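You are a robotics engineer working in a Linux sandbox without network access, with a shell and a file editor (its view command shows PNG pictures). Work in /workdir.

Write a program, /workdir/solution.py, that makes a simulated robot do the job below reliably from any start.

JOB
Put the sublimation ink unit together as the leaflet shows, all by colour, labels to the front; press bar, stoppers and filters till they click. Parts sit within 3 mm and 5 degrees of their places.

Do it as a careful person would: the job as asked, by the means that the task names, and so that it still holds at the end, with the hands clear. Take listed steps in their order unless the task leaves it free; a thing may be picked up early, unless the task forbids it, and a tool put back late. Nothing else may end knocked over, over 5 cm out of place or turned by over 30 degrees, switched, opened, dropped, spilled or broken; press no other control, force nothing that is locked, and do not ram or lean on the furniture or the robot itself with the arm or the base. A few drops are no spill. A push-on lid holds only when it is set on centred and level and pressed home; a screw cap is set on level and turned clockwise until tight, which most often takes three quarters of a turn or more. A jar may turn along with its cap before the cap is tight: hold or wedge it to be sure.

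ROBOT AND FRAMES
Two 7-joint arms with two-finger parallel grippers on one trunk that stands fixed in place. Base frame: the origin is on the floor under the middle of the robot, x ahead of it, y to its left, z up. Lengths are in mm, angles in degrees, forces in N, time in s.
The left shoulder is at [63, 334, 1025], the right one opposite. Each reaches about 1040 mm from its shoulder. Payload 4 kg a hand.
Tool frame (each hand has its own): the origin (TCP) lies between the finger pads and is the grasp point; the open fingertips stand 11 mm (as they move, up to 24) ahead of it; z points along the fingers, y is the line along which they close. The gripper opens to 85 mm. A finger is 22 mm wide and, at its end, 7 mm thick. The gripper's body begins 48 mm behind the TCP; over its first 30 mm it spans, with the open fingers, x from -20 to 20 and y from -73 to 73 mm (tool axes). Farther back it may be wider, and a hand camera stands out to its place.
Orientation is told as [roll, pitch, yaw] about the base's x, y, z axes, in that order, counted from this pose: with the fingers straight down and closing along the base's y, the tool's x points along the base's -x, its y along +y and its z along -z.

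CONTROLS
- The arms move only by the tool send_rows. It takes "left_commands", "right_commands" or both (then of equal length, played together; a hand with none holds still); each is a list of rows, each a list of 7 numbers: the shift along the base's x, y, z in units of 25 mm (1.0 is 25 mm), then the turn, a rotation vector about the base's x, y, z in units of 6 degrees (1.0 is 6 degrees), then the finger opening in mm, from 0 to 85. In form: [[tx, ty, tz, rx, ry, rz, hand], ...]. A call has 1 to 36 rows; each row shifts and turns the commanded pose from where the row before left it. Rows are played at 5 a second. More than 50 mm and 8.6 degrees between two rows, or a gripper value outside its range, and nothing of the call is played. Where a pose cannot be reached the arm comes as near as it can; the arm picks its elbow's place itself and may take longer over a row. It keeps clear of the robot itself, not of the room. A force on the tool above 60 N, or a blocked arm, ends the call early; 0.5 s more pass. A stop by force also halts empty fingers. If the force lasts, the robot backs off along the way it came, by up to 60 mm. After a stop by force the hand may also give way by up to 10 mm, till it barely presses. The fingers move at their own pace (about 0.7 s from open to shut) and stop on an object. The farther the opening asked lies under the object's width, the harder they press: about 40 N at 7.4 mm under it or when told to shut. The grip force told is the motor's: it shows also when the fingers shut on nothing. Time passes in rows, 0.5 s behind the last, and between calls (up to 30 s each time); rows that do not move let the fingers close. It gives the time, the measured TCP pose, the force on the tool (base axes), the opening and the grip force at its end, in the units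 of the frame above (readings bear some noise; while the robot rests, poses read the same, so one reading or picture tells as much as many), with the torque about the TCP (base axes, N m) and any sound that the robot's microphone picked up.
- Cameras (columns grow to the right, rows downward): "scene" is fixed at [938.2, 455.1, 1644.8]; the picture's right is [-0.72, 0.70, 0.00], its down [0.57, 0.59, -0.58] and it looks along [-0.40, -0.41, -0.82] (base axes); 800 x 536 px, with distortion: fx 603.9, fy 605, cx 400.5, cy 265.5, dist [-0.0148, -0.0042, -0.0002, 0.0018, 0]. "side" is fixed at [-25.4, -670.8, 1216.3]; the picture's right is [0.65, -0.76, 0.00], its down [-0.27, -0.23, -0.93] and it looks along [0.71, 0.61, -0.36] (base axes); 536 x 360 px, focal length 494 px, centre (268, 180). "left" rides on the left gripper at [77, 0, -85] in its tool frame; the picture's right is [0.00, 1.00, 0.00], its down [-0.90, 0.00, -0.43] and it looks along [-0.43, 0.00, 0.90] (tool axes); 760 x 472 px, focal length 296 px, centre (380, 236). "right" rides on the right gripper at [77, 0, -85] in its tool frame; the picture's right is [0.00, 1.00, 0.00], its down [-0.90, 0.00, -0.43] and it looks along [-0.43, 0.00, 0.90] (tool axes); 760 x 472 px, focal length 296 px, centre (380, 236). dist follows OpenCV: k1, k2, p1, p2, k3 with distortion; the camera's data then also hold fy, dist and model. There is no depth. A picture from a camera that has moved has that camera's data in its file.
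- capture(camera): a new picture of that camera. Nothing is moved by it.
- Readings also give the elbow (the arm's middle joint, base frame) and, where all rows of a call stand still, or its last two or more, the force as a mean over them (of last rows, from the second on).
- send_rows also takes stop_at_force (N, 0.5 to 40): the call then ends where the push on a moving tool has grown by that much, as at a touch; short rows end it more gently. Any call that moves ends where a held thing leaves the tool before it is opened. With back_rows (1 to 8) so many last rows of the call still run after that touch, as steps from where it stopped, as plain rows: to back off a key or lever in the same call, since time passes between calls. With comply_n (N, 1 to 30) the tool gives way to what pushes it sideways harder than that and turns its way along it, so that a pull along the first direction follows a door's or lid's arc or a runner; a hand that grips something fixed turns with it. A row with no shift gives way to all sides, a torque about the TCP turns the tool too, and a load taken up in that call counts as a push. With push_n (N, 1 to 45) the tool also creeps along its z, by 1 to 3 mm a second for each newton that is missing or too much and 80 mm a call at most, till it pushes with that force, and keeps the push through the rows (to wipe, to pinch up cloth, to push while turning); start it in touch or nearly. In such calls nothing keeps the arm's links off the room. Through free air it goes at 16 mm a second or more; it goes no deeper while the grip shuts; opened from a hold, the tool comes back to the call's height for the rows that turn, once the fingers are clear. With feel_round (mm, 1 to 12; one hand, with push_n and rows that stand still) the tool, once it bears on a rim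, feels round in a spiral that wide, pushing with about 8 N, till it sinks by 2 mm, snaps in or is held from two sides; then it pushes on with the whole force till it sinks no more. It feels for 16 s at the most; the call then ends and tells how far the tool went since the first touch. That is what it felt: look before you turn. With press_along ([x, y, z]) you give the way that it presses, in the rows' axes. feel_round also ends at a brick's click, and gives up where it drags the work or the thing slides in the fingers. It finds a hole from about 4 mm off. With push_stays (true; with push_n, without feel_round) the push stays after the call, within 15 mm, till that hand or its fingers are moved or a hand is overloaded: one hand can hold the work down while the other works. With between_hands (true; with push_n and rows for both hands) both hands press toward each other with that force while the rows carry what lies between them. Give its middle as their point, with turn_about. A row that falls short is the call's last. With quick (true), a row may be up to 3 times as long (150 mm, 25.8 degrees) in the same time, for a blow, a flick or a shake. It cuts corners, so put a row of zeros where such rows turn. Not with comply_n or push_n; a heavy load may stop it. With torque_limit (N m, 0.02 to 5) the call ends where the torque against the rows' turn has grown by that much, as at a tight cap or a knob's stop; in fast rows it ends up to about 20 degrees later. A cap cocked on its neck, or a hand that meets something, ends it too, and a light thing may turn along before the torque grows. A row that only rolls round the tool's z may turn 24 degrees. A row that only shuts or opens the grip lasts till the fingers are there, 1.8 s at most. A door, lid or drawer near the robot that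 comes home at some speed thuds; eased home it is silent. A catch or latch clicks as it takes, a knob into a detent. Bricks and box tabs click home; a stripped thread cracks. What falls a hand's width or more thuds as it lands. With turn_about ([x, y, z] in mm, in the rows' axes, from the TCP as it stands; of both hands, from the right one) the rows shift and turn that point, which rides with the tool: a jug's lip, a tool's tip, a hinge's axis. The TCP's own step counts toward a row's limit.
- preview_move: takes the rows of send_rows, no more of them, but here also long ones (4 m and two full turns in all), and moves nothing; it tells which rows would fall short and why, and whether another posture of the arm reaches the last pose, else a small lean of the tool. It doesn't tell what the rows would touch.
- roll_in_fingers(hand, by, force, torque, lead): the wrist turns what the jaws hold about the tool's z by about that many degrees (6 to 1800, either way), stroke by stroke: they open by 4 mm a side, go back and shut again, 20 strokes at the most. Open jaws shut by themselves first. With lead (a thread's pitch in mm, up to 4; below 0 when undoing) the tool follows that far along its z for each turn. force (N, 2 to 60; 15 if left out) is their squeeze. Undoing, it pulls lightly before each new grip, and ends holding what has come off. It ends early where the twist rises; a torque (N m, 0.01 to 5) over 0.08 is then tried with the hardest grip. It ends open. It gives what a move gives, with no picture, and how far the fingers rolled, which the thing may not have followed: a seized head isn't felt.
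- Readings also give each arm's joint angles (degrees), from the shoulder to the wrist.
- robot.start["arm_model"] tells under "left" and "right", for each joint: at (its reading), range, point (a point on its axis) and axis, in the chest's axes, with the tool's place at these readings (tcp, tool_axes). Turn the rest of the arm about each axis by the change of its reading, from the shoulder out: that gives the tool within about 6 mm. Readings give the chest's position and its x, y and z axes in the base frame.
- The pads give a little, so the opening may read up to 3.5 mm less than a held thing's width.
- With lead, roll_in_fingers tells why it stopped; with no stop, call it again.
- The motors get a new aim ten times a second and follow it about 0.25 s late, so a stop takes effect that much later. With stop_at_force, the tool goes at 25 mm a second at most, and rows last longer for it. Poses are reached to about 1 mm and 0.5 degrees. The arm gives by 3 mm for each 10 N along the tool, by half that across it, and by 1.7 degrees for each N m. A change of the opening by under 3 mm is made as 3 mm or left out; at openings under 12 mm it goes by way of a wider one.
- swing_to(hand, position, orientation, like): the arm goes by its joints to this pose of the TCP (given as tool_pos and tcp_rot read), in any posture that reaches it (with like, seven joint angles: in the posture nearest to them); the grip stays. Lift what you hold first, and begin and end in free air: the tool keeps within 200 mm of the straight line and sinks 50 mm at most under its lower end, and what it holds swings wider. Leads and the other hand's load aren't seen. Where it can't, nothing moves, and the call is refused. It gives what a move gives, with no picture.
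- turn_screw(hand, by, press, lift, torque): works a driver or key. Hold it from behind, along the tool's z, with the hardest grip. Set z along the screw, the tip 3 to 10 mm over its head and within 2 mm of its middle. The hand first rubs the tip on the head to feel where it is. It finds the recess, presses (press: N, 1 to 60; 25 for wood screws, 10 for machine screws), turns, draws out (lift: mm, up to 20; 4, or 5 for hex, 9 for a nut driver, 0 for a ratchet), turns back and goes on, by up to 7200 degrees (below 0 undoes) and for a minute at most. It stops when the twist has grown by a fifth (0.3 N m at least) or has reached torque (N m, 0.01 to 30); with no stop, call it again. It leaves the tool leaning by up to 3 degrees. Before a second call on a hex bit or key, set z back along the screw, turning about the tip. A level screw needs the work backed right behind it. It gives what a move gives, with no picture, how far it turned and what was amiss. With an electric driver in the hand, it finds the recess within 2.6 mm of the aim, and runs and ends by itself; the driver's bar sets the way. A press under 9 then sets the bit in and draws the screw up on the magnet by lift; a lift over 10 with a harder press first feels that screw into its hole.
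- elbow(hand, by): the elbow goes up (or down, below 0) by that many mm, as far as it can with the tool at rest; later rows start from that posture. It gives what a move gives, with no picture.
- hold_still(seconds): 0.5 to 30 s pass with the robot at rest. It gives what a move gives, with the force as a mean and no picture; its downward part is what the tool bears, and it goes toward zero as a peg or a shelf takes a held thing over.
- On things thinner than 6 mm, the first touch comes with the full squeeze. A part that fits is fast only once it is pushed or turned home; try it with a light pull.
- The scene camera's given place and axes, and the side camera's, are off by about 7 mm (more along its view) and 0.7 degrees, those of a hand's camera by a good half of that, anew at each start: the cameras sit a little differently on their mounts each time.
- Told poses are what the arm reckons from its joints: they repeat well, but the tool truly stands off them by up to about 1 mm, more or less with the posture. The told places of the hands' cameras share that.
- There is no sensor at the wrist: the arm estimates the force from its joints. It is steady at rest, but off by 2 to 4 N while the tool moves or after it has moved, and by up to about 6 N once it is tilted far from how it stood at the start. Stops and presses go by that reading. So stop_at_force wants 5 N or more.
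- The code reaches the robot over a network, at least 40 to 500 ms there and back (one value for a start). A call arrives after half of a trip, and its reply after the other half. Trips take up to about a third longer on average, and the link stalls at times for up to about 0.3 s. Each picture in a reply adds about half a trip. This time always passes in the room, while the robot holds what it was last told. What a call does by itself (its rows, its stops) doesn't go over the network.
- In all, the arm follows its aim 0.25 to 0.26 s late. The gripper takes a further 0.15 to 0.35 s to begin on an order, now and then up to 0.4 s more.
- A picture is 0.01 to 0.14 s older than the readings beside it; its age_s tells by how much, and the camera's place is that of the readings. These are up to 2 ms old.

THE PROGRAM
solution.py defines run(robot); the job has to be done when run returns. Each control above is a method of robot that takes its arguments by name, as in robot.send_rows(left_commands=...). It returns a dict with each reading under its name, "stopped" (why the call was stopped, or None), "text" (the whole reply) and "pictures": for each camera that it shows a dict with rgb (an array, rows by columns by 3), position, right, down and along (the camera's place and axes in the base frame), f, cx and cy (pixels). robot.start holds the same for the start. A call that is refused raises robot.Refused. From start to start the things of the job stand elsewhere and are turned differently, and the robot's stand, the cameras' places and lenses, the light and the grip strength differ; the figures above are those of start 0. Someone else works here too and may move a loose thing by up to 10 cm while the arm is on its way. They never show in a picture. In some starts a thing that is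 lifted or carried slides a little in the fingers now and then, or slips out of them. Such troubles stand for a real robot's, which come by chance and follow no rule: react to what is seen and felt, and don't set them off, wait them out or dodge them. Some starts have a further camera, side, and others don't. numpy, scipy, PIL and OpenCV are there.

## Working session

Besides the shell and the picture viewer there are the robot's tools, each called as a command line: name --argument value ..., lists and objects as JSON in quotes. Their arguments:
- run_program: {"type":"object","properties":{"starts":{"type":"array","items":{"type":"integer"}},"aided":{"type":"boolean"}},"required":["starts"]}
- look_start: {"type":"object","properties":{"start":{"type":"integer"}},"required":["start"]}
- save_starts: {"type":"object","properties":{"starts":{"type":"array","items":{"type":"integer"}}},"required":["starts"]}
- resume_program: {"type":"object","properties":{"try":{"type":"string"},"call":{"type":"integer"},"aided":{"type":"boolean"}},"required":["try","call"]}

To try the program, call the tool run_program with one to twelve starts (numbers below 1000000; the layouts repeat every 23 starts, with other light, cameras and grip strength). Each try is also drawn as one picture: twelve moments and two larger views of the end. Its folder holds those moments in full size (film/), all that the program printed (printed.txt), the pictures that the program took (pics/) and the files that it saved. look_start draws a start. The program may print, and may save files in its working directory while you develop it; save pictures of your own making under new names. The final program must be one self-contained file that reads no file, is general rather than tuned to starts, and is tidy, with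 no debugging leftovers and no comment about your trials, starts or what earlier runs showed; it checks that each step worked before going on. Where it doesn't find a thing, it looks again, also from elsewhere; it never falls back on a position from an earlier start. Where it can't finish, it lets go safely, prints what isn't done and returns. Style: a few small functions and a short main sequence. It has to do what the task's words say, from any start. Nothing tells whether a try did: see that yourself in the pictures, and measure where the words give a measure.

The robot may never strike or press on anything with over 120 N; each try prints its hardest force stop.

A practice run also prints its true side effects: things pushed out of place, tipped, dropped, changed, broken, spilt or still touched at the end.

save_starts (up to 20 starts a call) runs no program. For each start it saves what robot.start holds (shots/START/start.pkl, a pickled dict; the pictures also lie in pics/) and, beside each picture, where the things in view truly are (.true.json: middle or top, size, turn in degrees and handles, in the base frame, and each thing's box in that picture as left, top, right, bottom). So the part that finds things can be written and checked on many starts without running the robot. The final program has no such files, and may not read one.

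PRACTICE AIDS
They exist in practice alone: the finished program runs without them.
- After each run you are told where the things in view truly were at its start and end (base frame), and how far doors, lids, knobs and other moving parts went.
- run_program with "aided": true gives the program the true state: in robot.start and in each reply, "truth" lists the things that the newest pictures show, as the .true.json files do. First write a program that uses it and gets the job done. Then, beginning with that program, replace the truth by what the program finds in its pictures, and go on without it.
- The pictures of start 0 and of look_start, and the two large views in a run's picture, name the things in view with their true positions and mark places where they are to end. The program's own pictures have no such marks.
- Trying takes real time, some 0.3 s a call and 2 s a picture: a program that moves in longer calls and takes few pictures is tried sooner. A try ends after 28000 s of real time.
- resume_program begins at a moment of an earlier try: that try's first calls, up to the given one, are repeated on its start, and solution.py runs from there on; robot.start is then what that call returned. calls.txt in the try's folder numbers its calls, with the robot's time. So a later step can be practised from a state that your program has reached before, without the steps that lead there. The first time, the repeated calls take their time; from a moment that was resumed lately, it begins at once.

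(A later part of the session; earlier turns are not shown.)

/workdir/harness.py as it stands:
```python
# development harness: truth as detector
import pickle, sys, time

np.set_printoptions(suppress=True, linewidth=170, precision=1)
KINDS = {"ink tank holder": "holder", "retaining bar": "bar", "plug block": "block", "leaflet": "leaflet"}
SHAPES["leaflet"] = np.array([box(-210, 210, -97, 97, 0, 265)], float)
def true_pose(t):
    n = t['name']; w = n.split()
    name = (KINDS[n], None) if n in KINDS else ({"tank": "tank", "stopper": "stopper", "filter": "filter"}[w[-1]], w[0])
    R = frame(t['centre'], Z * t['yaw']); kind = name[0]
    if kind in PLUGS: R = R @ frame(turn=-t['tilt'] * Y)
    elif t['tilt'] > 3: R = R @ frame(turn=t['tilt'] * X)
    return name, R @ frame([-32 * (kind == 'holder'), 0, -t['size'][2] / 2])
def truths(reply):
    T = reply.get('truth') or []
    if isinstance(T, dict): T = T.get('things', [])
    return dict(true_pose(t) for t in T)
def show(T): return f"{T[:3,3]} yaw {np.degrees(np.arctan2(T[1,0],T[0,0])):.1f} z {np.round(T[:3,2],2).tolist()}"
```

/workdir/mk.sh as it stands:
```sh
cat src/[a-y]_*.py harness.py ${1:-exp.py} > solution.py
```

run_program --starts '[1]' --aided true

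```text
start 1: the program crashed; ended at 16 s after 12 calls; force stops 0; side effects: none; picture: runs/009_start1/film.png
truly, at the start (base frame, mm): ink tank holder middle [691.0, 38.0, 808.0], turned -90.0 degrees; cyan ink tank middle [585.0, 225.0, 804.0], turned -86.0 degrees; magenta ink tank middle [738.0, 364.0, 804.0], turned -138.0 degrees; yellow ink tank middle [742.0, 257.0, 804.0], turned -81.0 degrees; black ink tank middle [595.0, 327.0, 804.0], turned 96.0 degrees; retaining bar middle [575.0, 108.0, 779.0], turned -62.0 degrees; cyan fill stopper middle [715.0, -152.0, 767.0], turned -28.0 degrees; magenta fill stopper middle [579.0, -20.0, 775.0], turned -89.0 degrees; yellow fill stopper middle [532.0, -167.0, 767.0], turned 11.0 degrees; black fill stopper middle [673.0, -150.0, 767.0], turned 40.0 degrees; cyan air filter middle [519.0, -68.0, 768.0], turned 50.0 degrees; magenta air filter middle [752.0, -84.0, 768.0], turned 117.0 degrees; yellow air filter middle [521.0, -17.0, 768.0], turned -72.0 degrees; black air filter middle [623.0, -103.0, 780.0], turned -89.0 degrees; leaflet middle [693.0, -435.0, 893.0], turned -104.0 degrees; plug block middle [601.0, -83.0, 766.0], turned -89.0 degrees
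truly, at the end (base frame, mm): ink tank holder middle [691.0, 38.0, 808.0], turned -90.0 degrees; cyan ink tank middle [585.0, 225.0, 804.0], turned -86.0 degrees; magenta ink tank middle [738.0, 364.0, 804.0], turned -138.0 degrees; yellow ink tank middle [742.0, 257.0, 804.0], turned -81.0 degrees; black ink tank middle [595.0, 327.0, 804.0], turned 96.0 degrees; retaining bar middle [575.0, 108.0, 779.0], turned -62.0 degrees; cyan fill stopper middle [715.0, -152.0, 767.0], turned -28.0 degrees; magenta fill stopper middle [579.0, -20.0, 775.0], turned -89.0 degrees; yellow fill stopper middle [532.0, -167.0, 767.0], turned 11.0 degrees; black fill stopper middle [673.0, -150.0, 767.0], turned 40.0 degrees; cyan air filter middle [519.0, -68.0, 768.0], turned 50.0 degrees; magenta air filter middle [752.0, -84.0, 768.0], turned 117.0 degrees; yellow air filter middle [521.0, -17.0, 768.0], turned -72.0 degrees; black air filter middle [623.0, -103.0, 780.0], turned -89.0 degrees; flower transfer middle [870.0, 220.0, 760.0], its own corners [[815.0, 264.0, 760.0], [826.0, 165.0, 760.0], [925.0, 175.0, 760.0], [915.0, 275.0, 760.0]], 100% lying open; plug block middle [601.0, -83.0, 766.0], turned -89.0 degrees
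Traceback (most recent call last):
  File "solution.py", line 655, in run
    hold=take(bench,hand,name,grip,width,spin); put(bench,hand,name,hold,width,turn)
  File "solution.py", line 606, in take
    v=look(hand,'pick %s %s'%name)
  File "solution.py", line 577, in look
    v.truth=truths(rep); pickle.dump(dict(pic=rep['pictures'][hand.side],tool=hand.pose,gap=hand.gap,mount=hand.mount,truth=v.truth,tag=tag,side=hand.side),open('w%03d.pkl'%len(SAVED),'wb')); log('  view',len(SAVED),tag); SAVED.append(tag); return v
            ~~~~~~^^^^^
  File "solution.py", line 570, in truths
    return dict(true_pose(t) for t in T)
  File "solution.py", line 570, in <genexpr>
    return dict(true_pose(t) for t in T)
                ~~~~~~~~~^^^
  File "solution.py", line 562, in true_pose
    name = (KINDS[n], None) if n in KINDS else ({"tank": "tank", "stopper": "stopper", "filter": "filter"}[w[-1]], w[0])
                                                ~~~~~~~~~~~~~~~~~~~~~~~~~~~~~~~~~~~~~~~~~~~~~~~~~~~~~~~~~~^^^^^^^
KeyError: 'transfer'
```

```bash
cd /workdir; sed -i "s/    return dict(true_pose(t) for t in T)/    return dict(true_pose(t) for t in T if t['name'] in KINDS or t['name'].split()[-1] in ('tank', 'stopper', 'filter'))/" harness.py; sh mk.sh
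```

```text
(no output)
```

run_program --starts '[1]' --aided true

```text
start 1: the program crashed; ended at 328 s after 219 calls; force stops 0; side effects: ink filter cyan is still touched; picture: runs/010_start1/film.png
truly, at the start (base frame, mm): ink tank holder middle [691.0, 38.0, 808.0], turned -90.0 degrees; cyan ink tank middle [585.0, 225.0, 804.0], turned -86.0 degrees; magenta ink tank middle [738.0, 364.0, 804.0], turned -138.0 degrees; yellow ink tank middle [742.0, 257.0, 804.0], turned -81.0 degrees; black ink tank middle [595.0, 327.0, 804.0], turned 96.0 degrees; retaining bar middle [575.0, 108.0, 779.0], turned -62.0 degrees; cyan fill stopper middle [715.0, -152.0, 767.0], turned -28.0 degrees; magenta fill stopper middle [579.0, -20.0, 775.0], turned -89.0 degrees; yellow fill stopper middle [532.0, -167.0, 767.0], turned 11.0 degrees; black fill stopper middle [673.0, -150.0, 767.0], turned 40.0 degrees; cyan air filter middle [519.0, -68.0, 768.0], turned 50.0 degrees; magenta air filter middle [752.0, -84.0, 768.0], turned 117.0 degrees; yellow air filter middle [521.0, -17.0, 768.0], turned -72.0 degrees; black air filter middle [623.0, -103.0, 780.0], turned -89.0 degrees; leaflet middle [693.0, -435.0, 893.0], turned -104.0 degrees; plug block middle [601.0, -83.0, 766.0], turned -89.0 degrees
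truly, at the end (base frame, mm): ink tank holder middle [691.0, 38.0, 808.0], turned -90.0 degrees; cyan ink tank middle [690.0, 133.0, 811.0], turned -90.0 degrees; magenta ink tank middle [691.0, 91.0, 811.0], turned -90.0 degrees; yellow ink tank middle [690.0, 49.0, 811.0], turned -89.0 degrees; black ink tank middle [691.0, 7.0, 811.0], turned -90.0 degrees; retaining bar middle [575.0, 108.0, 779.0], turned -62.0 degrees; cyan fill stopper middle [675.0, 134.0, 860.0], turned 174.0 degrees; magenta fill stopper middle [675.0, 91.0, 858.0], turned 90.0 degrees; yellow fill stopper middle [674.0, 49.0, 858.0], turned -170.0 degrees; black fill stopper middle [675.0, 7.0, 858.0], turned -166.0 degrees; cyan air filter middle [692.0, 94.0, 939.0], turned 87.0 degrees; magenta air filter middle [752.0, -84.0, 768.0], turned 117.0 degrees; yellow air filter middle [521.0, -17.0, 768.0], turned -72.0 degrees; black air filter middle [623.0, -103.0, 780.0], turned -89.0 degrees; wave transfer middle [865.0, 95.0, 760.0], its own corners [[820.0, 149.0, 760.0], [811.0, 49.0, 760.0], [910.0, 41.0, 760.0], [919.0, 140.0, 760.0]], 100% lying open; plug block middle [601.0, -82.0, 766.0], turned -89.0 degrees
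Traceback (most recent call last):
  File "solution.py", line 655, in run
    hold=take(bench,hand,name,grip,width,spin); put(bench,hand,name,hold,width,turn)
                                                ~~~^^^^^^^^^^^^^^^^^^^^^^^^^^^^^^^^^
  File "solution.py", line 633, in put
    hand.play([raised(tool,h)]*2); state(hand,'h %.1f'%h)
    ~~~~~~~~~^^^^^^^^^^^^^^^^^^^^
  File "solution.py", line 430, in play
    self.read(self.robot.send_rows(**{self.side + "_commands": np.array(rows).tolist()}, **options))
              ~~~~~~~~~~~~~~~~~~~~^^^^^^^^^^^^^^^^^^^^^^^^^^^^^^^^^^^^^^^^^^^^^^^^^^^^^^^^^^^^^^^^^
Refused: row 1 steps farther than a row can; nothing moved
```

```bash
cd /workdir; d=$(ls -d runs/* | tail -1); cut -c1-230 $d/log.txt | head -90
```

```text
  view 0 cal
  view 1 cal
  view 2 cal
left [ 1.9  2.5 -0.2  0.4 -0.2  0. ] 0.9401252648468512
  view 3 cal
  view 4 cal
  view 5 cal
right [-4.  -0.2  3.7  0.1  0.1 -0.1] 0.9251508556290781
('tank', 'cyan') cost 1.5 left 50 grip z [ 0.  0. -1.] tip [ 0.  0. 54.] pick [ 0.  0. -1.] place [ 0.  0. -1.]
  travel 23: t 16.1 p [584.8 225.  885.1] aim-p [0.2 0.  0. ] F [-0.8  0.8  1.1] gap 64.8 ff 0.1 q [-6.0, 43.0, -32.0, 80.0, 24.0, 63.0, 57.0] 
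  view 6 pick tank cyan
  refine ('tank', 'cyan') [584.5 224.5 760. ] yaw -86.1 z [0.0, 0.0, 1.0] d [-0.5 -0.5  0. ] share 0.73 22 truth [585. 225. 760.] yaw -86.0 z [0.0, 0.0, 1.0]
  down: t 19.0 p [584.  224.8 835.2] aim-p [ 0.5 -0.3 -0.1] F [ 0.5 -0.9  1.7] gap 64.8 ff 0.1 q [-6.0, 47.0, -30.0, 84.0, 26.0, 57.0, 55.0] 
  gripped: t 21.1 p [584.3 225.  835.6] aim-p [ 0.2 -0.5 -0.5] F [-0.1 -1.3  1.3] gap 50.0 ff 23.8 q [-6.0, 47.0, -30.0, 84.0, 26.0, 57.0, 55.0] 
  lifted: t 22.2 p [584.9 224.8 885.4] aim-p [-0.4 -0.3 -0.3] F [-2.1 -0.5 -1.7] gap 50.0 ff 23.7 q [-6.0, 43.0, -31.0, 80.0, 23.0, 63.0, 57.0] 
  travel 13: t 26.5 p [691.4 134.3 889.4] aim-p [-0.4 -0.8  0.2] F [ 1.  -0.8 -1.4] gap 50.0 ff 24.3 q [8.0, 60.0, -30.0, 43.0, 26.0, 82.0, 62.0] 
  view 7 put tank cyan
  refine ('holder', None) [690.   70.6 760. ] yaw -90.1 z [0.0, 0.0, 1.0] d [-1.   0.6  0. ] share 0.80 28 truth [691.  70. 760.] yaw -90.0 z [0.0, 0.0, 1.0]
  in hand d [-1.7 -0.2  2.5] [0.1 0.6 0.2] share 0.70 est [691.4 133.6 813.8] yaw -90.0 z [0.0, 0.0, 1.0] truth [692. 135. 814.] yaw -90.0 z [0.0, 0.0, 1.0]
  view 8 put tank cyan
  refine ('holder', None) [689.7  70.  760. ] yaw -90.2 z [0.0, 0.0, 1.0] d [-0.3 -0.6  0. ] share 0.94 35 truth [691.  70. 760.] yaw -90.0 z [0.0, 0.0, 1.0]
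  in hand d [0.3 0.2 4.4] [-0.1  1.9  0. ] share 0.38 est [690.5 133.7 804. ] yaw -90.0 z [0.0, 0.0, 1.0] truth [690. 134. 798.] yaw -90.0 z [0.0, 0.0, 1.0]
  above: t 28.7 p [689.6 133.6 877. ] aim-p [ 0.3 -0.1  0.6] F [ 0.  -1.5 -1.4] gap 50.0 ff 23.4 q [8.0, 60.0, -30.0, 45.0, 26.0, 80.0, 61.0] 
  seat tool [689.9 133.5 839.6]
  in: t 31.0 p [690.2 133.7 848.6] aim-p [0. 0. 0.] F [-1.6 -0.4  1. ] gap 50.0 ff 23.9 q [7.0, 61.0, -30.0, 47.0, 26.0, 76.0, 61.0] {'stopped': "stopped in row 2 (left hand): the force on the tool changed by as much as was asked;
  view 9 seated tank cyan
  open: t 32.6 p [690.2 133.6 848.5] aim-p [0.  0.1 0.1] F [-1.1 -0.3  0.5] gap 54.5 ff 0.1 q [7.0, 61.0, -30.0, 47.0, 26.0, 76.0, 61.0] 
  view 10 after tank cyan
  refine ('tank', 'cyan') [689.9 132.9 765. ] yaw -90.0 z [0.0, 0.01, 1.0] d [-0.  -0.1  1. ] share 0.76 24 truth [690. 133. 767.] yaw -90.0 z [0.0, 0.0, 1.0]
('tank', 'magenta') cost 2.6 left 50 grip z [ 0.  0. -1.] tip [ 0.  0. 54.] pick [ 0.  0. -1.] place [ 0.  0. -1.]
  travel 10: t 37.7 p [737.8 364.5 884.5] aim-p [ 0.2 -0.5  0.6] F [-1.4 -0.6  0.6] gap 64.5 ff 0.1 q [-12.0, 64.0, -36.0, 35.0, 32.0, 87.0, 130.0] 
  view 11 pick tank magenta
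  refine ('tank', 'magenta') [737.6 364.2 760. ] yaw -137.8 z [0.0, 0.0, 1.0] d [-0.4  0.2  0. ] share 0.78 22 truth [738. 364. 760.] yaw -138.0 z [0.0, 0.0, 1.0]
  down: t 40.6 p [737.4 364.7 835.1] aim-p [ 0.2 -0.5  0. ] F [-0.5 -1.6  1.2] gap 64.5 ff 0.0 q [-13.0, 67.0, -37.0, 40.0, 34.0, 80.0, 128.0] 
  gripped: t 42.4 p [737.5 364.6 835.3] aim-p [ 0.1 -0.4 -0.2] F [-0.1 -1.9  0.7] gap 50.0 ff 23.8 q [-13.0, 67.0, -37.0, 40.0, 34.0, 80.0, 128.0] 
  lifted: t 43.5 p [737.6 363.5 884.3] aim-p [0.  0.7 0.8] F [-1.3  0.1 -0.8] gap 50.0 ff 23.1 q [-12.0, 65.0, -38.0, 35.0, 33.0, 87.0, 130.0] 
  travel 18: t 48.4 p [689.9  91.7 889.7] aim-p [-0.1 -0.7 -0.4] F [ 0.  -0.1 -0.8] gap 50.0 ff 23.2 q [12.0, 62.0, -31.0, 37.0, 27.0, 85.0, 60.0] 
  view 12 put tank magenta
  refine ('holder', None) [689.9  69.4 760. ] yaw -90.2 z [0.0, 0.0, 1.0] d [ 0.2 -0.6  0. ] share 0.85 28 truth [691.  70. 760.] yaw -90.0 z [0.0, 0.0, 1.0]
  in hand d [-0.8 -0.6  2. ] [0.3 0.3 0.1] share 0.63 est [690.   91.8 814.4] yaw -90.5 z [-0.0, -0.0, 1.0] truth [690.  92. 814.] yaw -90.0 z [0.0, 0.0, 1.0]
  view 13 put tank magenta
  refine ('holder', None) [689.8  69.8 760. ] yaw -90.1 z [0.0, 0.0, 1.0] d [-0.1  0.5  0. ] share 0.83 28 truth [691.  70. 760.] yaw -90.0 z [0.0, 0.0, 1.0]
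  in hand d [-1.1  0.1  1.4] [-0.   0.3 -0.1] share 0.64 est [689.7  91.3 803. ] yaw -90.5 z [-0.0, -0.0, 1.0] truth [690.  91. 803.] yaw -90.0 z [0.0, 0.0, 1.0]
  above: t 50.6 p [689.5  91.  877.5] aim-p [ 0.4 -0.1 -0.2] F [ 0.  -0.9  1.2] gap 50.0 ff 23.9 q [12.0, 63.0, -31.0, 39.0, 27.0, 83.0, 59.0] 
  seat tool [689.9  90.9 839.3]
  in: t 52.8 p [689.9  91.1 842.4] aim-p [0. 0. 0.] F [-3.1  1.4  7. ] gap 50.0 ff 23.6 q [12.0, 64.0, -30.0, 42.0, 28.0, 79.0, 59.0] 
  view 14 seated tank magenta
  open: t 55.0 p [689.9  91.  842.5] aim-p [ 0.   0.1 -0.1] F [-1.3  0.7  1.5] gap 54.5 ff 0.2 q [12.0, 64.0, -30.0, 42.0, 28.0, 79.0, 59.0] 
  view 15 after tank magenta
  refine ('tank', 'magenta') [690.   91.9 765.2] yaw -90.5 z [0.0, 0.01, 1.0] d [0.1 1.  1.2] share 0.73 23 truth [690.  91. 767.] yaw -90.0 z [0.0, 0.0, 1.0]
('tank', 'yellow') cost 2.4 left 50 grip z [ 0.3  0.  -0.9] tip [ 0.7  0.  57.8] pick [ 0.1 -0.3 -0.9] place [-0.  -0.3 -0.9]
  travel 9: t 60.1 p [741.2 264.3 887.3] aim-p [-0.2 -0.8  0.3] F [-1.6  0.   0.6] gap 64.5 ff 0.0 q [-15.0, 63.0, -38.0, 43.0, 15.0, 76.0, 74.0] 
  view 16 pick tank yellow
  refine ('tank', 'yellow') [741.6 257.  760. ] yaw -81.1 z [0.0, 0.0, 1.0] d [-0.4 -0.   0. ] share 0.77 25 truth [742. 257. 760.] yaw -81.0 z [0.0, 0.0, 1.0]
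  down: t 63.2 p [741.2 264.1 837.2] aim-p [-0.6 -0.7  0.4] F [-0.7  0.5  0.7] gap 64.5 ff 0.1 q [-15.0, 66.0, -38.0, 46.0, 15.0, 70.0, 75.0] 
  gripped: t 65.4 p [741.2 264.1 837.7] aim-p [-0.6 -0.7 -0.1] F [-0.8  0.2  0.9] gap 50.0 ff 24.2 q [-15.0, 66.0, -38.0, 46.0, 15.0, 70.0, 75.0] 
  lifted: t 66.6 p [741.1 263.8 887.3] aim-p [-0.5 -0.4  0.3] F [ 0.4  0.2 -2.4] gap 50.0 ff 23.4 q [-14.0, 63.0, -38.0, 43.0, 14.0, 76.0, 74.0] 
  travel 16: t 71.2 p [691.3  57.1 891.2] aim-p [-1.5 -0.9  0.5] F [ 0.8 -0.9 -2. ] gap 50.0 ff 23.8 q [2.0, 61.0, -39.0, 47.0, 15.0, 71.0, 64.0] 
  view 17 put tank yellow
  refine ('holder', None) [690.1  69.8 760. ] yaw -90.2 z [0.0, 0.0, 1.0] d [ 0.3 -0.1  0. ] share 0.71 23 truth [691.  70. 760.] yaw -90.0 z [0.0, 0.0, 1.0]
  in hand d [-0.6  0.6  0.9] [-0.2  0.7 -0.4] share 0.61 est [690.8  49.6 813.5] yaw -89.9 z [0.01, 0.0, 1.0] truth [691.  50. 814.] yaw -90.0 z [0.0, 0.0, 1.0]
  view 18 put tank yellow
  refine ('holder', None) [689.8  69.6 760. ] yaw -90.0 z [0.0, 0.0, 1.0] d [-0.3 -0.2  0. ] share 0.67 22 truth [691.  70. 760.] yaw -90.0 z [0.0, 0.0, 1.0]
  in hand d [-0.7  0.7  1.3] [-0.2  0.7 -0.4] share 0.57 est [691.   49.3 804. ] yaw -89.9 z [0.01, 0.0, 1.0] truth [691.  50. 804.] yaw -90.0 z [0.0, 0.0, 1.0]
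  above: t 73.4 p [690.7  56.6 879.8] aim-p [-0.9 -0.6 -0.1] F [ 1.  -1.1 -0.2] gap 50.0 ff 23.7 q [2.0, 62.0, -39.0, 48.0, 16.0, 70.0, 65.0] 
  seat tool [689.8  56.  841.7]
  in: t 76.0 p [690.3  56.2 844.6] aim-p [0. 0. 0.] F [-1.7 -0.2  2.9] gap 50.0 ff 23.8 q [1.0, 64.0, -39.0, 51.0, 17.0, 65.0, 64.0] {'stopped': "stopped in row 2 (left hand): the force on the tool changed by as much as was asked;
  view 19 seated tank yellow
  open: t 77.7 p [690.6  56.6 844.6] aim-p [-0.3 -0.4  0. ] F [-1.3 -0.3  1.1] gap 54.5 ff 0.0 q [1.0, 64.0, -39.0, 51.0, 17.0, 65.0, 64.0] 
  view 20 after tank yellow
  refine ('tank', 'yellow') [690.3  49.  765.3] yaw -89.9 z [0.0, 0.01, 1.0] d [0.5 0.4 1.3] share 0.73 24 truth [691.  49. 767.] yaw -90.0 z [0.0, 0.0, 1.0]
('tank', 'black') cost 2.6 left 50 grip z [ 0.3  0.  -0.9] tip [ 0.7  0.  57.8] pick [-0.   0.3 -0.9] place [-0.  -0.3 -0.9]
  travel 26: t 86.9 p [596.6 320.5 887.4] aim-p [-0.9 -0.   0.2] F [ 0.2  0.2 -1.5] gap 64.5 ff 0.0 q [23.0, 44.0, 20.0, 77.0, 6.0, 66.0, -106.0] 
  view 21 pick tank black
  refine ('tank', 'black') [595.  328.1 760. ] yaw 95.4 z [0.0, 0.0, 1.0] d [0.  1.1 0. ] share 0.82 27 truth [595. 327. 760.] yaw 96.0 z [0.0, 0.0, 1.0]
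  down: t 89.8 p [596.9 321.7 837.1] aim-p [-1.3 -0.2  0.5] F [-0.8 -0.5  0.7] gap 64.5 ff 0.0 q [22.0, 47.0, 20.0, 80.0, 5.0, 59.0, -106.0] 
  gripped: t 91.9 p [596.9 321.7 837.3] aim-p [-1.3 -0.2  0.3] F [-0.8 -0.4  0.4] gap 50.0 ff 23.4 q [22.0, 47.0, 20.0, 80.0, 5.0, 59.0, -106.0] 
  lifted: t 93.1 p [596.8 321.7 887.7] aim-p [-1.2 -0.2 -0.1] F [-1.  -1.4 -0.3] gap 50.0 ff 23.4 q [23.0, 43.0, 21.0, 78.0, 6.0, 65.0, -105.0] 
  travel 32: t 101.2 p [691.   14.9 891.8] aim-p [-1.3 -1.4 -0.5] F [-0.6  0.5  0.1] gap 50.0 ff 23.3 q [9.0, 61.0, -31.0, 43.0, 9.0, 72.0, 64.0] 
  view 22 put tank black
  refine ('holder', None) [690.4  69.5 760. ] yaw -90.2 z [0.0, 0.0, 1.0] d [ 0.7 -0.1  0. ] share 0.69 22 truth [691.  70. 760.] yaw -90.0 z [0.0, 0.0, 1.0]
  in hand d [-0.2  0.8  1.6] [-0.4  1.  -0.3] share 0.54 est [690.9   8.  814.5] yaw -89.8 z [0.0, 0.0, 1.0] truth [691.   9. 815.] yaw -90.0 z [0.0, 0.0, 1.0]
  view 23 put tank black
  refine ('holder', None) [690.9  70.  760. ] yaw -90.1 z [0.0, 0.0, 1.0] d [0.5 0.6 0. ] share 0.71 21 truth [691.  70. 760.] yaw -90.0 z [0.0, 0.0, 1.0]
  in hand d [-0.8  0.2  1.3] [-0.4  1.1 -0.3] share 0.56 est [691.1   7.4 804.2] yaw -89.8 z [0.0, 0.0, 1.0] truth [692.   8. 805.] yaw -90.0 z [0.0, 0.0, 1.0]
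  above: t 103.4 p [691.8  15.  879.3] aim-p [-1. -1. -0.] F [ 0.4  0.3 -1.2] gap 50.0 ff 23.8 q [9.0, 62.0, -31.0, 44.0, 9.0, 70.0, 65.0] 
  seat tool [690.8  14.  841.3]
  in: t 105.6 p [690.6  14.1 844. ] aim-p [0. 0. 0.] F [-3.1 -2.2  4.5] gap 50.0 ff 24.4 q [8.0, 64.0, -31.0, 47.0, 10.0, 66.0, 66.0] 
  view 24 seated tank black
  open: t 107.9 p [690.5  14.1 844.1] aim-p [ 0.1  0.  -0.1] F [ 0.5 -1.4  0.5] gap 54.5 ff 0.2 q [8.0, 64.0, -31.0, 47.0, 10.0, 66.0, 66.0] 
```

```bash
cd /workdir; d=runs/010_start1; tail -n +91 $d/log.txt | cut -c1-215 | sed 's/ q \[[^]]*\]//' | head -150
```

```text
  view 25 after tank black
  refine ('tank', 'black') [690.9   6.9 765.5] yaw -90.2 z [0.0, 0.01, 1.0] d [ 0.1 -0.2  1.5] share 0.75 28 truth [691.   7. 767.] yaw -90.0 z [0.0, 0.0, 1.0]
('bar', None) cost 1.5 left 6 grip z [ 0.9  0.  -0.4] tip [ 6.4  0.  29. ] pick [ 0.4 -0.8 -0.4] place [-0.  -0.9 -0.4]
  travel 12: t 113.5 p [594.2  77.4 913.5] aim-p [0. 0. 0.] F [ 0.4 -0.3  0.7] gap 20.5 ff 0.2 {'stopped': 'stopped in row 9 (left hand): the arm was blocked (upper arm
  view 26 pick bar None
  refine ('bar', None) [575.  107.7 760. ] yaw -62.2 z [0.0, 0.0, 1.0] d [-0.  -0.3  0. ] share 0.93 34 truth [575. 108. 760.] yaw -62.0 z [0.0, 0.0, 1.0]
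  down: t 117.9 p [582.3  51.4 896.6] aim-p [0. 0. 0.] F [-0.7  2.9  0.9] gap 20.5 ff 0.0 {'stopped': 'stopped in row 2 (left hand): the arm was blocked (upper arm on s
  gripped: t 119.5 p [582.2  51.5 896.7] aim-p [ 0.1 -0.1 -0.1] F [-0.8  2.9  0.9] gap 0.0 ff 21.2 {'hardest press of base, trunk or arm so far': '65 N', 'stops so far'
  lifted: t 120.6 p [582.1  51.6 946.6] aim-p [ 0.2 -0.2  0. ] F [-0.9  0.2  0.1] gap 0.0 ff 21.1 {'hardest press of base, trunk or arm so far': '65 N', 'stops so far':
  travel 9: t 123.1 p [ 690.3   40.1 1042.4] aim-p [ 0.6  0.6 -0.3] F [-0.6 -0.1  0.4] gap 0.0 ff 21.3 {'hardest press of base, trunk or arm so far': '65 N', 'stops so 
  view 27 put bar None
  refine ('holder', None) [690.9  70.  760. ] yaw -90.1 z [0.0, 0.0, 1.0] d [0. 0. 0.] share 0.00 0 truth [691.  70. 760.] yaw -90.0 z [0.0, 0.0, 1.0]
  in hand d [-0.  0.  0.] [ 0.  0. -0.] share 0.00 est [689.9  69.  897.2] yaw -90.0 z [0.0, 0.0, 1.0] truth [575. 108. 760.] yaw -62.0 z [0.0, 0.0, 1.0]
  view 28 put bar None
  refine ('holder', None) [690.9  70.  760. ] yaw -90.1 z [0.0, 0.0, 1.0] d [0. 0. 0.] share 0.00 0 truth [691.  70. 760.] yaw -90.0 z [0.0, 0.0, 1.0]
  in hand d [-0.  0.  0.] [0. 0. 0.] share 0.00 est [690.   69.4 860.9] yaw -89.9 z [0.0, 0.0, 1.0] truth [575. 108. 760.] yaw -62.0 z [0.0, 0.0, 1.0]
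  above: t 125.1 p [ 690.3   40.4 1004. ] aim-p [0.6 0.3 0.1] F [ 0.1 -0.1 -0.4] gap 0.0 ff 21.3 {'hardest press of base, trunk or arm so far': '65 N', 'stops so far': 
  seat tool [690.9  40.7 992.1]
  h 9.0: t 126.1 p [ 690.3   40.2 1001.5] aim-p [ 0.6  0.5 -0.4] F [-0.1 -0.5  0. ] gap 0.0 ff 20.8 {'hardest press of base, trunk or arm so far': '65 N', 'stops so far
  h 7.5: t 127.0 p [690.2  40.  999.4] aim-p [0.7 0.7 0.2] F [-0.4 -1.7 -0.8] gap 0.0 ff 21.7 {'hardest press of base, trunk or arm so far': '65 N', 'stops so far': 3}
  h 6.0: t 128.0 p [690.3  40.3 998.2] aim-p [ 0.6  0.4 -0.1] F [ 0.3 -3.4 -0.3] gap 0.0 ff 21.2 {'hardest press of base, trunk or arm so far': '65 N', 'stops so far': 
  h 4.5: t 129.0 p [690.5  40.3 997. ] aim-p [ 0.4  0.4 -0.4] F [-0.5 -3.   0.1] gap 0.0 ff 21.7 {'hardest press of base, trunk or arm so far': '65 N', 'stops so far': 
  h 3.0: t 129.9 p [690.4  40.1 994.9] aim-p [0.5 0.6 0.2] F [ 0.2 -2.5  0.7] gap 0.0 ff 21.4 {'hardest press of base, trunk or arm so far': '65 N', 'stops so far': 3}
  h 1.5: t 130.9 p [690.2  40.2 993.8] aim-p [ 0.7  0.5 -0.2] F [-1.2 -2.7  1.4] gap 0.0 ff 21.6 {'hardest press of base, trunk or arm so far': '65 N', 'stops so far': 
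  h 0.0: t 131.9 p [690.4  40.5 992. ] aim-p [0.5 0.2 0.1] F [-1.1 -0.8  2.8] gap 0.0 ff 21.3 {'hardest press of base, trunk or arm so far': '65 N', 'stops so far': 3}
  h -1.5: t 132.9 p [690.4  40.5 990.9] aim-p [ 0.5  0.2 -0.3] F [-1.5 -0.9  1.3] gap 0.0 ff 21.1 {'hardest press of base, trunk or arm so far': '65 N', 'stops so far':
  h -3.0: t 133.8 p [690.6  40.3 989.4] aim-p [ 0.3  0.4 -0.3] F [-0.2 -1.8  0.9] gap 0.0 ff 21.3 {'hardest press of base, trunk or arm so far': '65 N', 'stops so far':
  h -4.5: t 134.8 p [690.6  40.5 987.3] aim-p [0.3 0.2 0.3] F [ 0.7 -2.   1. ] gap 0.0 ff 22.2 {'hardest press of base, trunk or arm so far': '65 N', 'stops so far': 3}
  h -6.0: t 135.8 p [690.6  40.4 986.3] aim-p [ 0.3  0.3 -0.2] F [ 0.9 -1.8  0.1] gap 0.0 ff 21.2 {'hardest press of base, trunk or arm so far': '65 N', 'stops so far':
  h -7.5: t 136.7 p [690.5  40.2 985.2] aim-p [ 0.4  0.5 -0.6] F [ 0.5 -1.8 -0.2] gap 0.0 ff 21.5 {'hardest press of base, trunk or arm so far': '65 N', 'stops so far':
  h -9.0: t 137.7 p [690.6  40.6 982.9] aim-p [0.3 0.1 0.2] F [ 1.1 -0.9  0.2] gap 0.0 ff 21.4 {'hardest press of base, trunk or arm so far': '65 N', 'stops so far': 3}
  h -10.5: t 138.7 p [690.5  40.4 981.9] aim-p [ 0.4  0.3 -0.3] F [-0.1 -0.7 -0.1] gap 0.0 ff 20.6 {'hardest press of base, trunk or arm so far': '65 N', 'stops so far'
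  h -12.0: t 139.6 p [690.6  40.6 979.8] aim-p [0.3 0.1 0.3] F [-1.8  0.6  0.6] gap 0.0 ff 21.3 {'hardest press of base, trunk or arm so far': '65 N', 'stops so far': 3
  h -13.5: t 140.6 p [690.8  40.5 978.6] aim-p [ 0.1  0.2 -0. ] F [-1.5 -0.2 -0.3] gap 0.0 ff 21.4 {'hardest press of base, trunk or arm so far': '65 N', 'stops so far'
clock: 140.6
left_tool_pos: [690.8, 40.5, 978.6]
left_tcp_rot: [0.3, 65.2, 90.4]
left_contact_force: [-1.5, -0.2, -0.3]
left_torque: [-0.07, 0.09, 0.21]
left_finger_gap: 0.0
left_finger_force: 21.4
left_joint angles: [-21.8, 72.3, -66.4, 59.6, -4.4, 57.1, 85.9]
left_elbow: [427.0, 487.0, 1158.0]
right_tool_pos: [485.6, -239.9, 1046.4]
right_tcp_rot: [0.1, -0.1, 0.1]
right_contact_force: [2.1, -0.2, 0.0]
right_torque: [0.14, 0.58, 0.14]
right_finger_gap: 20.5
right_finger_force: 0.1
right_joint angles: [-25.2, 28.0, -58.8, 83.7, 23.9, 81.5, 146.1]
right_elbow: [230.0, -420.0, 1399.1]
left joints allow a turn about the tool's z of: [120.0, -290.0]
chest position: [0.1, 0.1, 1024.9]
chest axes: [[1.0, 0.0, 0.0], [0.0, 1.0, 0.0], [0.0, 0.0, 1.0]]
hardest press of base, trunk or arm so far: 65 N
stops so far: 3
  view 29 seated bar None
  open: t 143.2 p [690.8  40.5 978.7] aim-p [ 0.   0.  -0.1] F [-1.5 -0.2 -0.3] gap 10.0 ff 0.1 {'hardest press of base, trunk or arm so far': '65 N', 'stops so far': 3
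  view 30 after bar None
  refine ('bar', None) [690.9  69.7 847.1] yaw -90.0 z [-0.0, 0.0, 1.0] d [-0.  -0.3  0.1] share 0.30 5 truth [575. 108. 760.] yaw -62.0 z [0.0, 0.0, 1.0]
('stopper', 'magenta') cost 4.9 left 14 grip z [ 0. -0. -1.] tip [ 0.   5.2 12.5] pick [ 0.  0. -1.] place [-0. -0. -1.]
  travel 23: t 152.9 p [584.6 -20.3 852.2] aim-p [-0.4  0.4 -0.2] F [-1.8 -1.8  0.1] gap 26.0 ff 0.0 {'hardest press of base, trunk or arm so far': '65 N', 'stops so fa
  view 31 pick stopper magenta
  refine ('stopper', 'magenta') [578.8 -19.5 765. ] yaw -89.0 z [0.0, 0.0, 1.0] d [-0.2  0.5  0. ] share 0.54 8 truth [579. -20. 765.] yaw -89.0 z [0.0, 0.0, 1.0]
  down: t 155.8 p [583.5 -19.2 801.5] aim-p [ 0.5 -0.2  0.5] F [ 1. -1.  0.] gap 26.0 ff 0.0 {'hardest press of base, trunk or arm so far': '65 N', 'stops so far': 3}
  gripped: t 157.9 p [583.6 -19.2 801.7] aim-p [ 0.4 -0.2  0.3] F [ 1.1 -1.2  0.1] gap 14.0 ff 21.3 {'hardest press of base, trunk or arm so far': '65 N', 'stops so far
  lifted: t 159.1 p [583.9 -19.6 852.7] aim-p [ 0.1  0.2 -0.7] F [ 0.7 -0.5 -0.7] gap 14.0 ff 21.1 {'hardest press of base, trunk or arm so far': '65 N', 'stops so far'
  travel 28: t 165.4 p [669.4  93.8 933.1] aim-p [-0.2 -1.1 -0.2] F [ 0.1 -1.5  0.3] gap 14.0 ff 21.3 {'hardest press of base, trunk or arm so far': '65 N', 'stops so f
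  view 32 put stopper magenta
  refine ('tank', 'magenta') [689.9  90.9 765.2] yaw -90.6 z [0.0, 0.01, 1.0] d [-0. -1.  0.] share 0.86 28 truth [690.  91. 767.] yaw -90.0 z [0.0, 0.0, 1.0]
  in hand d [-0.3  0.2 -0. ] [ 1.1 -0.1  0. ] share 0.61 est [674.3  93.4 896.4] yaw 89.4 z [-0.0, 0.01, 1.0] truth [674.   93.2 897. ] yaw 90.0 z [-0.0, -0.02, 1.0]
  view 33 put stopper magenta
  refine ('tank', 'magenta') [689.8  90.8 765.2] yaw -90.6 z [0.0, 0.01, 1.0] d [-0.1 -0.1  0. ] share 0.70 22 truth [690.  91. 767.] yaw -90.0 z [0.0, 0.0, 1.0]
  in hand d [-0.3  0.3  0.3] [ 0.7 -1.3 -0. ] share 0.61 est [673.2  92.5 858.2] yaw 89.3 z [0.0, 0.01, 1.0] truth [673.   92.2 859. ] yaw 90.0 z [-0.0, -0.02, 1.0]
  above: t 167.5 p [669.4  92.1 892.9] aim-p [-0.3 -0.5 -0. ] F [-1.  -0.9  1.1] gap 14.5 ff 22.5 {'hardest press of base, trunk or arm so far': '65 N', 'stops so far':
  seat tool [669.1  91.6 882.9]
  h 7.0: t 168.5 p [669.   92.2 889.7] aim-p [ 0.1 -0.6  0.2] F [ 0.1 -0.1  1. ] gap 14.5 ff 22.2 {'hardest press of base, trunk or arm so far': '65 N', 'stops so far':
  h 5.5: t 169.4 p [669.   92.3 889.2] aim-p [ 0.1 -0.7 -0.8] F [ 0.  -0.1  1. ] gap 14.5 ff 22.3 {'hardest press of base, trunk or arm so far': '65 N', 'stops so far':
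  h 4.0: t 170.4 p [669.2  92.4 886.2] aim-p [-0.1 -0.8  0.7] F [-0.3 -1.6  0.3] gap 14.5 ff 22.4 {'hardest press of base, trunk or arm so far': '65 N', 'stops so far':
  h 2.5: t 171.4 p [669.3  92.4 885.9] aim-p [-0.2 -0.8 -0.5] F [-0.7 -0.7  1. ] gap 14.5 ff 22.6 {'hardest press of base, trunk or arm so far': '65 N', 'stops so far':
  h 1.0: t 172.3 p [669.1  92.5 885.9] aim-p [-0.  -0.9 -2. ] F [ 0.6 -1.8  3. ] gap 14.5 ff 22.6 {'hardest press of base, trunk or arm so far': '65 N', 'stops so far':
  h -0.5: t 173.3 p [669.3  92.4 885.8] aim-p [0. 0. 0.] F [-0.6 -1.2  4.6] gap 14.5 ff 22.9 {'hardest press of base, trunk or arm so far': '65 N', 'stops so far': 3}
  h -2.0: t 174.3 p [669.9  91.7 885.8] aim-p [0. 0. 0.] F [-2.2  0.1  9.5] gap 14.5 ff 22.2 {'hardest press of base, trunk or arm so far': '65 N', 'stops so far': 3}
  h -3.5: t 175.2 p [669.9  91.5 885.6] aim-p [0. 0. 0.] F [-3.1  1.1 17.6] gap 14.5 ff 22.5 {'hardest press of base, trunk or arm so far': '65 N', 'stops so far': 3}
  h -5.0: t 176.2 p [670.1  91.4 880.5] aim-p [0. 0. 0.] F [-1.6  1.2 21.5] gap 14.5 ff 22.7 {'heard': 'snap', 'hardest press of base, trunk or arm so far': '65 N', 'st
clock: 176.2
left_tool_pos: [670.1, 91.4, 880.5]
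left_tcp_rot: [0.3, 0.1, 179.6]
left_contact_force: [-1.6, 1.2, 21.5]
left_torque: [0.15, 0.06, 0.04]
left_finger_gap: 14.5
left_finger_force: 22.7
left_joint angles: [15.6, 57.0, -15.9, 46.7, 13.3, 77.5, -27.0]
left_elbow: [400.8, 241.0, 1255.0]
right_tool_pos: [485.1, -239.8, 1046.7]
right_tcp_rot: [0.1, -0.1, 0.1]
right_contact_force: [2.2, 0.2, -1.2]
right_torque: [0.02, 0.33, 0.05]
right_finger_gap: 20.5
right_finger_force: 0.1
right_joint angles: [-25.2, 28.0, -58.8, 83.7, 23.9, 81.5, 146.1]
right_elbow: [229.9, -420.2, 1399.0]
left joints allow a turn about the tool's z of: [220.0, -160.0]
chest position: [-0.4, 0.1, 1024.9]
chest axes: [[1.0, 0.0, 0.0005], [0.0, 1.0, 0.0], [-0.0005, 0.0, 1.0]]
heard: snap
hardest press of base, trunk or arm so far: 65 N
stops so far: 3
  view 34 seated stopper magenta
  open: t 179.3 p [670.9  90.9 880.4] aim-p [-0.8  0.5  0.1] F [ 0.3 -0.8  1.4] gap 18.0 ff 0.1 {'hardest press of base, trunk or arm so far': '65 N', 'stops so far': 3
  view 35 after stopper magenta
  refine ('stopper', 'magenta') [673.7  91.1 846.6] yaw -90.6 z [-0.0, 0.01, 1.0] d [-0.1 -0.3  0.4] share 0.56 15 truth [674.  91. 848.] yaw 90.0 z [0.0, 0.0, 1.0]
('stopper', 'yellow') cost 3.6 right 14 grip z [ 0. -1. -0.] tip [ 0.  -5.8 23.5] pick [-0.  0. -1.] place [ 1.  0. -0.]
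  travel 33: t 189.8 p [ 418.   191.  1111.1] aim-p [ 0.1 -0.4 -0.1] F [ 0.2 -1.   0.1] gap 18.0 ff 0.1 {'hardest press of base, trunk or arm so far': '65 N', 'stops s
  travel 13: t 193.2 p [ 517.6 -165.8  835.6] aim-p [0. 0. 0.] F [ 1.7 -0.3 -0.8] gap 26.5 ff 0.0 {'hardest press of base, trunk or arm so far': '65 N', 'stops so far':
  view 36 pick stopper yellow
  refine ('stopper', 'yellow') [ 541.7 -165.6  767. ] yaw 11.5 z [-0.98, -0.2, 0.0] d [-0.1 -0.5  0. ] share 0.72 26 truth [ 541.8 -165.1  767. ] yaw 11.0 z [-0.98, -0.19, 0.0]
  down: t 196.1 p [ 518.5 -170.6  785.3] aim-p [0.2 0.4 0.4] F [0.2 0.4 0.8] gap 26.5 ff 0.0 {'hardest press of base, trunk or arm so far': '65 N', 'stops so far': 3}
  gripped: t 197.7 p [ 518.8 -170.6  786.2] aim-p [-0.1  0.4 -0.5] F [0.6 0.6 0.6] gap 13.5 ff 20.4 {'hardest press of base, trunk or arm so far': '65 N', 'stops so far
  lifted: t 198.8 p [ 519.4 -170.9  836.5] aim-p [-0.7  0.7 -0.8] F [ 0.2  1.7 -0.7] gap 13.5 ff 21.1 {'hardest press of base, trunk or arm so far': '65 N', 'stops so f
  travel 32: t 206.1 p [656.3  48.7 919.6] aim-p [-1.   0.9  0.2] F [-0.2 -0.2  1. ] gap 13.5 ff 21.2 {'hardest press of base, trunk or arm so far': '65 N', 'stops so 
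  view 37 put stopper yellow
  refine ('tank', 'yellow') [690.7  49.5 765.3] yaw -88.4 z [0.0, 0.01, 1.0] d [0.4 0.5 0. ] share 0.41 10 truth [691.  49. 767.] yaw -90.0 z [0.0, 0.0, 1.0]
  in hand d [-0.2  0.8 -0.3] [0.  0.1 1.1] share 0.44 est [675.4  48.8 896.1] yaw 90.5 z [0.01, 0.0, 1.0] truth [675.  48. 896.] yaw -171.0 z [0.0, 0.0, 1.0]
  view 38 put stopper yellow
  refine ('tank', 'yellow') [691.   48.7 765.3] yaw -89.4 z [0.0, 0.01, 1.0] d [ 0.3 -0.8  0. ] share 0.30 4 truth [691.  49. 767.] yaw -90.0 z [0.0, 0.0, 1.0]
  in hand d [-0.4  0.6 -0.4] [-0.  0.  1.] share 0.41 est [676.4  48.3 858.2] yaw 91.9 z [0.0, 0.0, 1.0] truth [675.  48. 858.] yaw -169.0 z [0.0, 0.0, 1.0]
  above: t 208.3 p [657.   47.8 879.9] aim-p [-1.   1.2 -0.1] F [-1.5  1.   1.7] gap 14.0 ff 22.0 {'hardest press of base, trunk or arm so far': '65 N', 'stops so far'
  seat tool [656.   49.  869.8]
  h 7.0: t 209.2 p [656.8  48.  877.4] aim-p [-0.8  1.  -0.6] F [-1.3  1.2  3.9] gap 14.0 ff 21.8 {'hardest press of base, trunk or arm so far': '65 N', 'stops so far'
  h 5.5: t 210.3 p [657.7  47.  874.7] aim-p [0. 0. 0.] F [-1.4  1.5  2.4] gap 14.0 ff 22.2 {'hardest press of base, trunk or arm so far': '65 N', 'stops so far': 3}
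  h 4.0: t 211.3 p [655.8  49.1 874.1] aim-p [ 0.2 -0.1 -0.3] F [-1.4 -0.5  2.6] gap 14.0 ff 22.0 {'hardest press of base, trunk or arm so far': '65 N', 'stops so far'
  h 2.5: t 212.3 p [655.8  49.1 873.6] aim-p [ 0.2 -0.1 -1.3] F [-1.4 -0.3  3.5] gap 14.0 ff 21.9 {'hardest press of base, trunk or arm so far': '65 N', 'stops so far'
  h 1.0: t 213.2 p [655.8  49.2 873.5] aim-p [0. 0. 0.] F [-1.6 -0.6  5.7] gap 14.0 ff 22.3 {'hardest press of base, trunk or arm so far': '65 N', 'stops so far': 3}
  h -0.5: t 214.2 p [655.7  49.2 873.4] aim-p [0. 0. 0.] F [-1.5 -1.5 11.2] gap 14.0 ff 22.5 {'hardest press of base, trunk or arm so far': '65 N', 'stops so far': 3}
  h -2.0: t 215.2 p [655.8  49.2 873.2] aim-p [0. 0. 0.] F [-3.4 -2.  19.6] gap 14.0 ff 21.7 {'hardest press of base, trunk or arm so far': '65 N', 'stops so far': 3}
  h -3.5: t 216.1 p [655.8  48.8 869.5] aim-p [0. 0. 0.] F [-3.1 -2.6 22.7] gap 14.0 ff 22.1 {'heard': 'snap', 'hardest press of base, trunk or arm so far': '65 N', 's
clock: 216.1
left_tool_pos: [417.2, 190.6, 1110.9]
left_tcp_rot: [0.5, -0.2, 0.2]
left_contact_force: [0.0, 0.2, -0.3]
left_torque: [0.03, 0.1, -0.01]
left_finger_gap: 18.0
left_finger_force: 0.1
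left_joint angles: [-23.8, 19.0, -63.8, 82.5, 17.5, 89.1, 140.7]
left_elbow: [177.0, 391.1, 1423.9]
right_tool_pos: [655.8, 48.8, 869.5]
right_tcp_rot: [160.6, 89.5, -18.7]
right_contact_force: [-3.1, -2.6, 22.7]
right_torque: [0.14, -0.05, 0.07]
```

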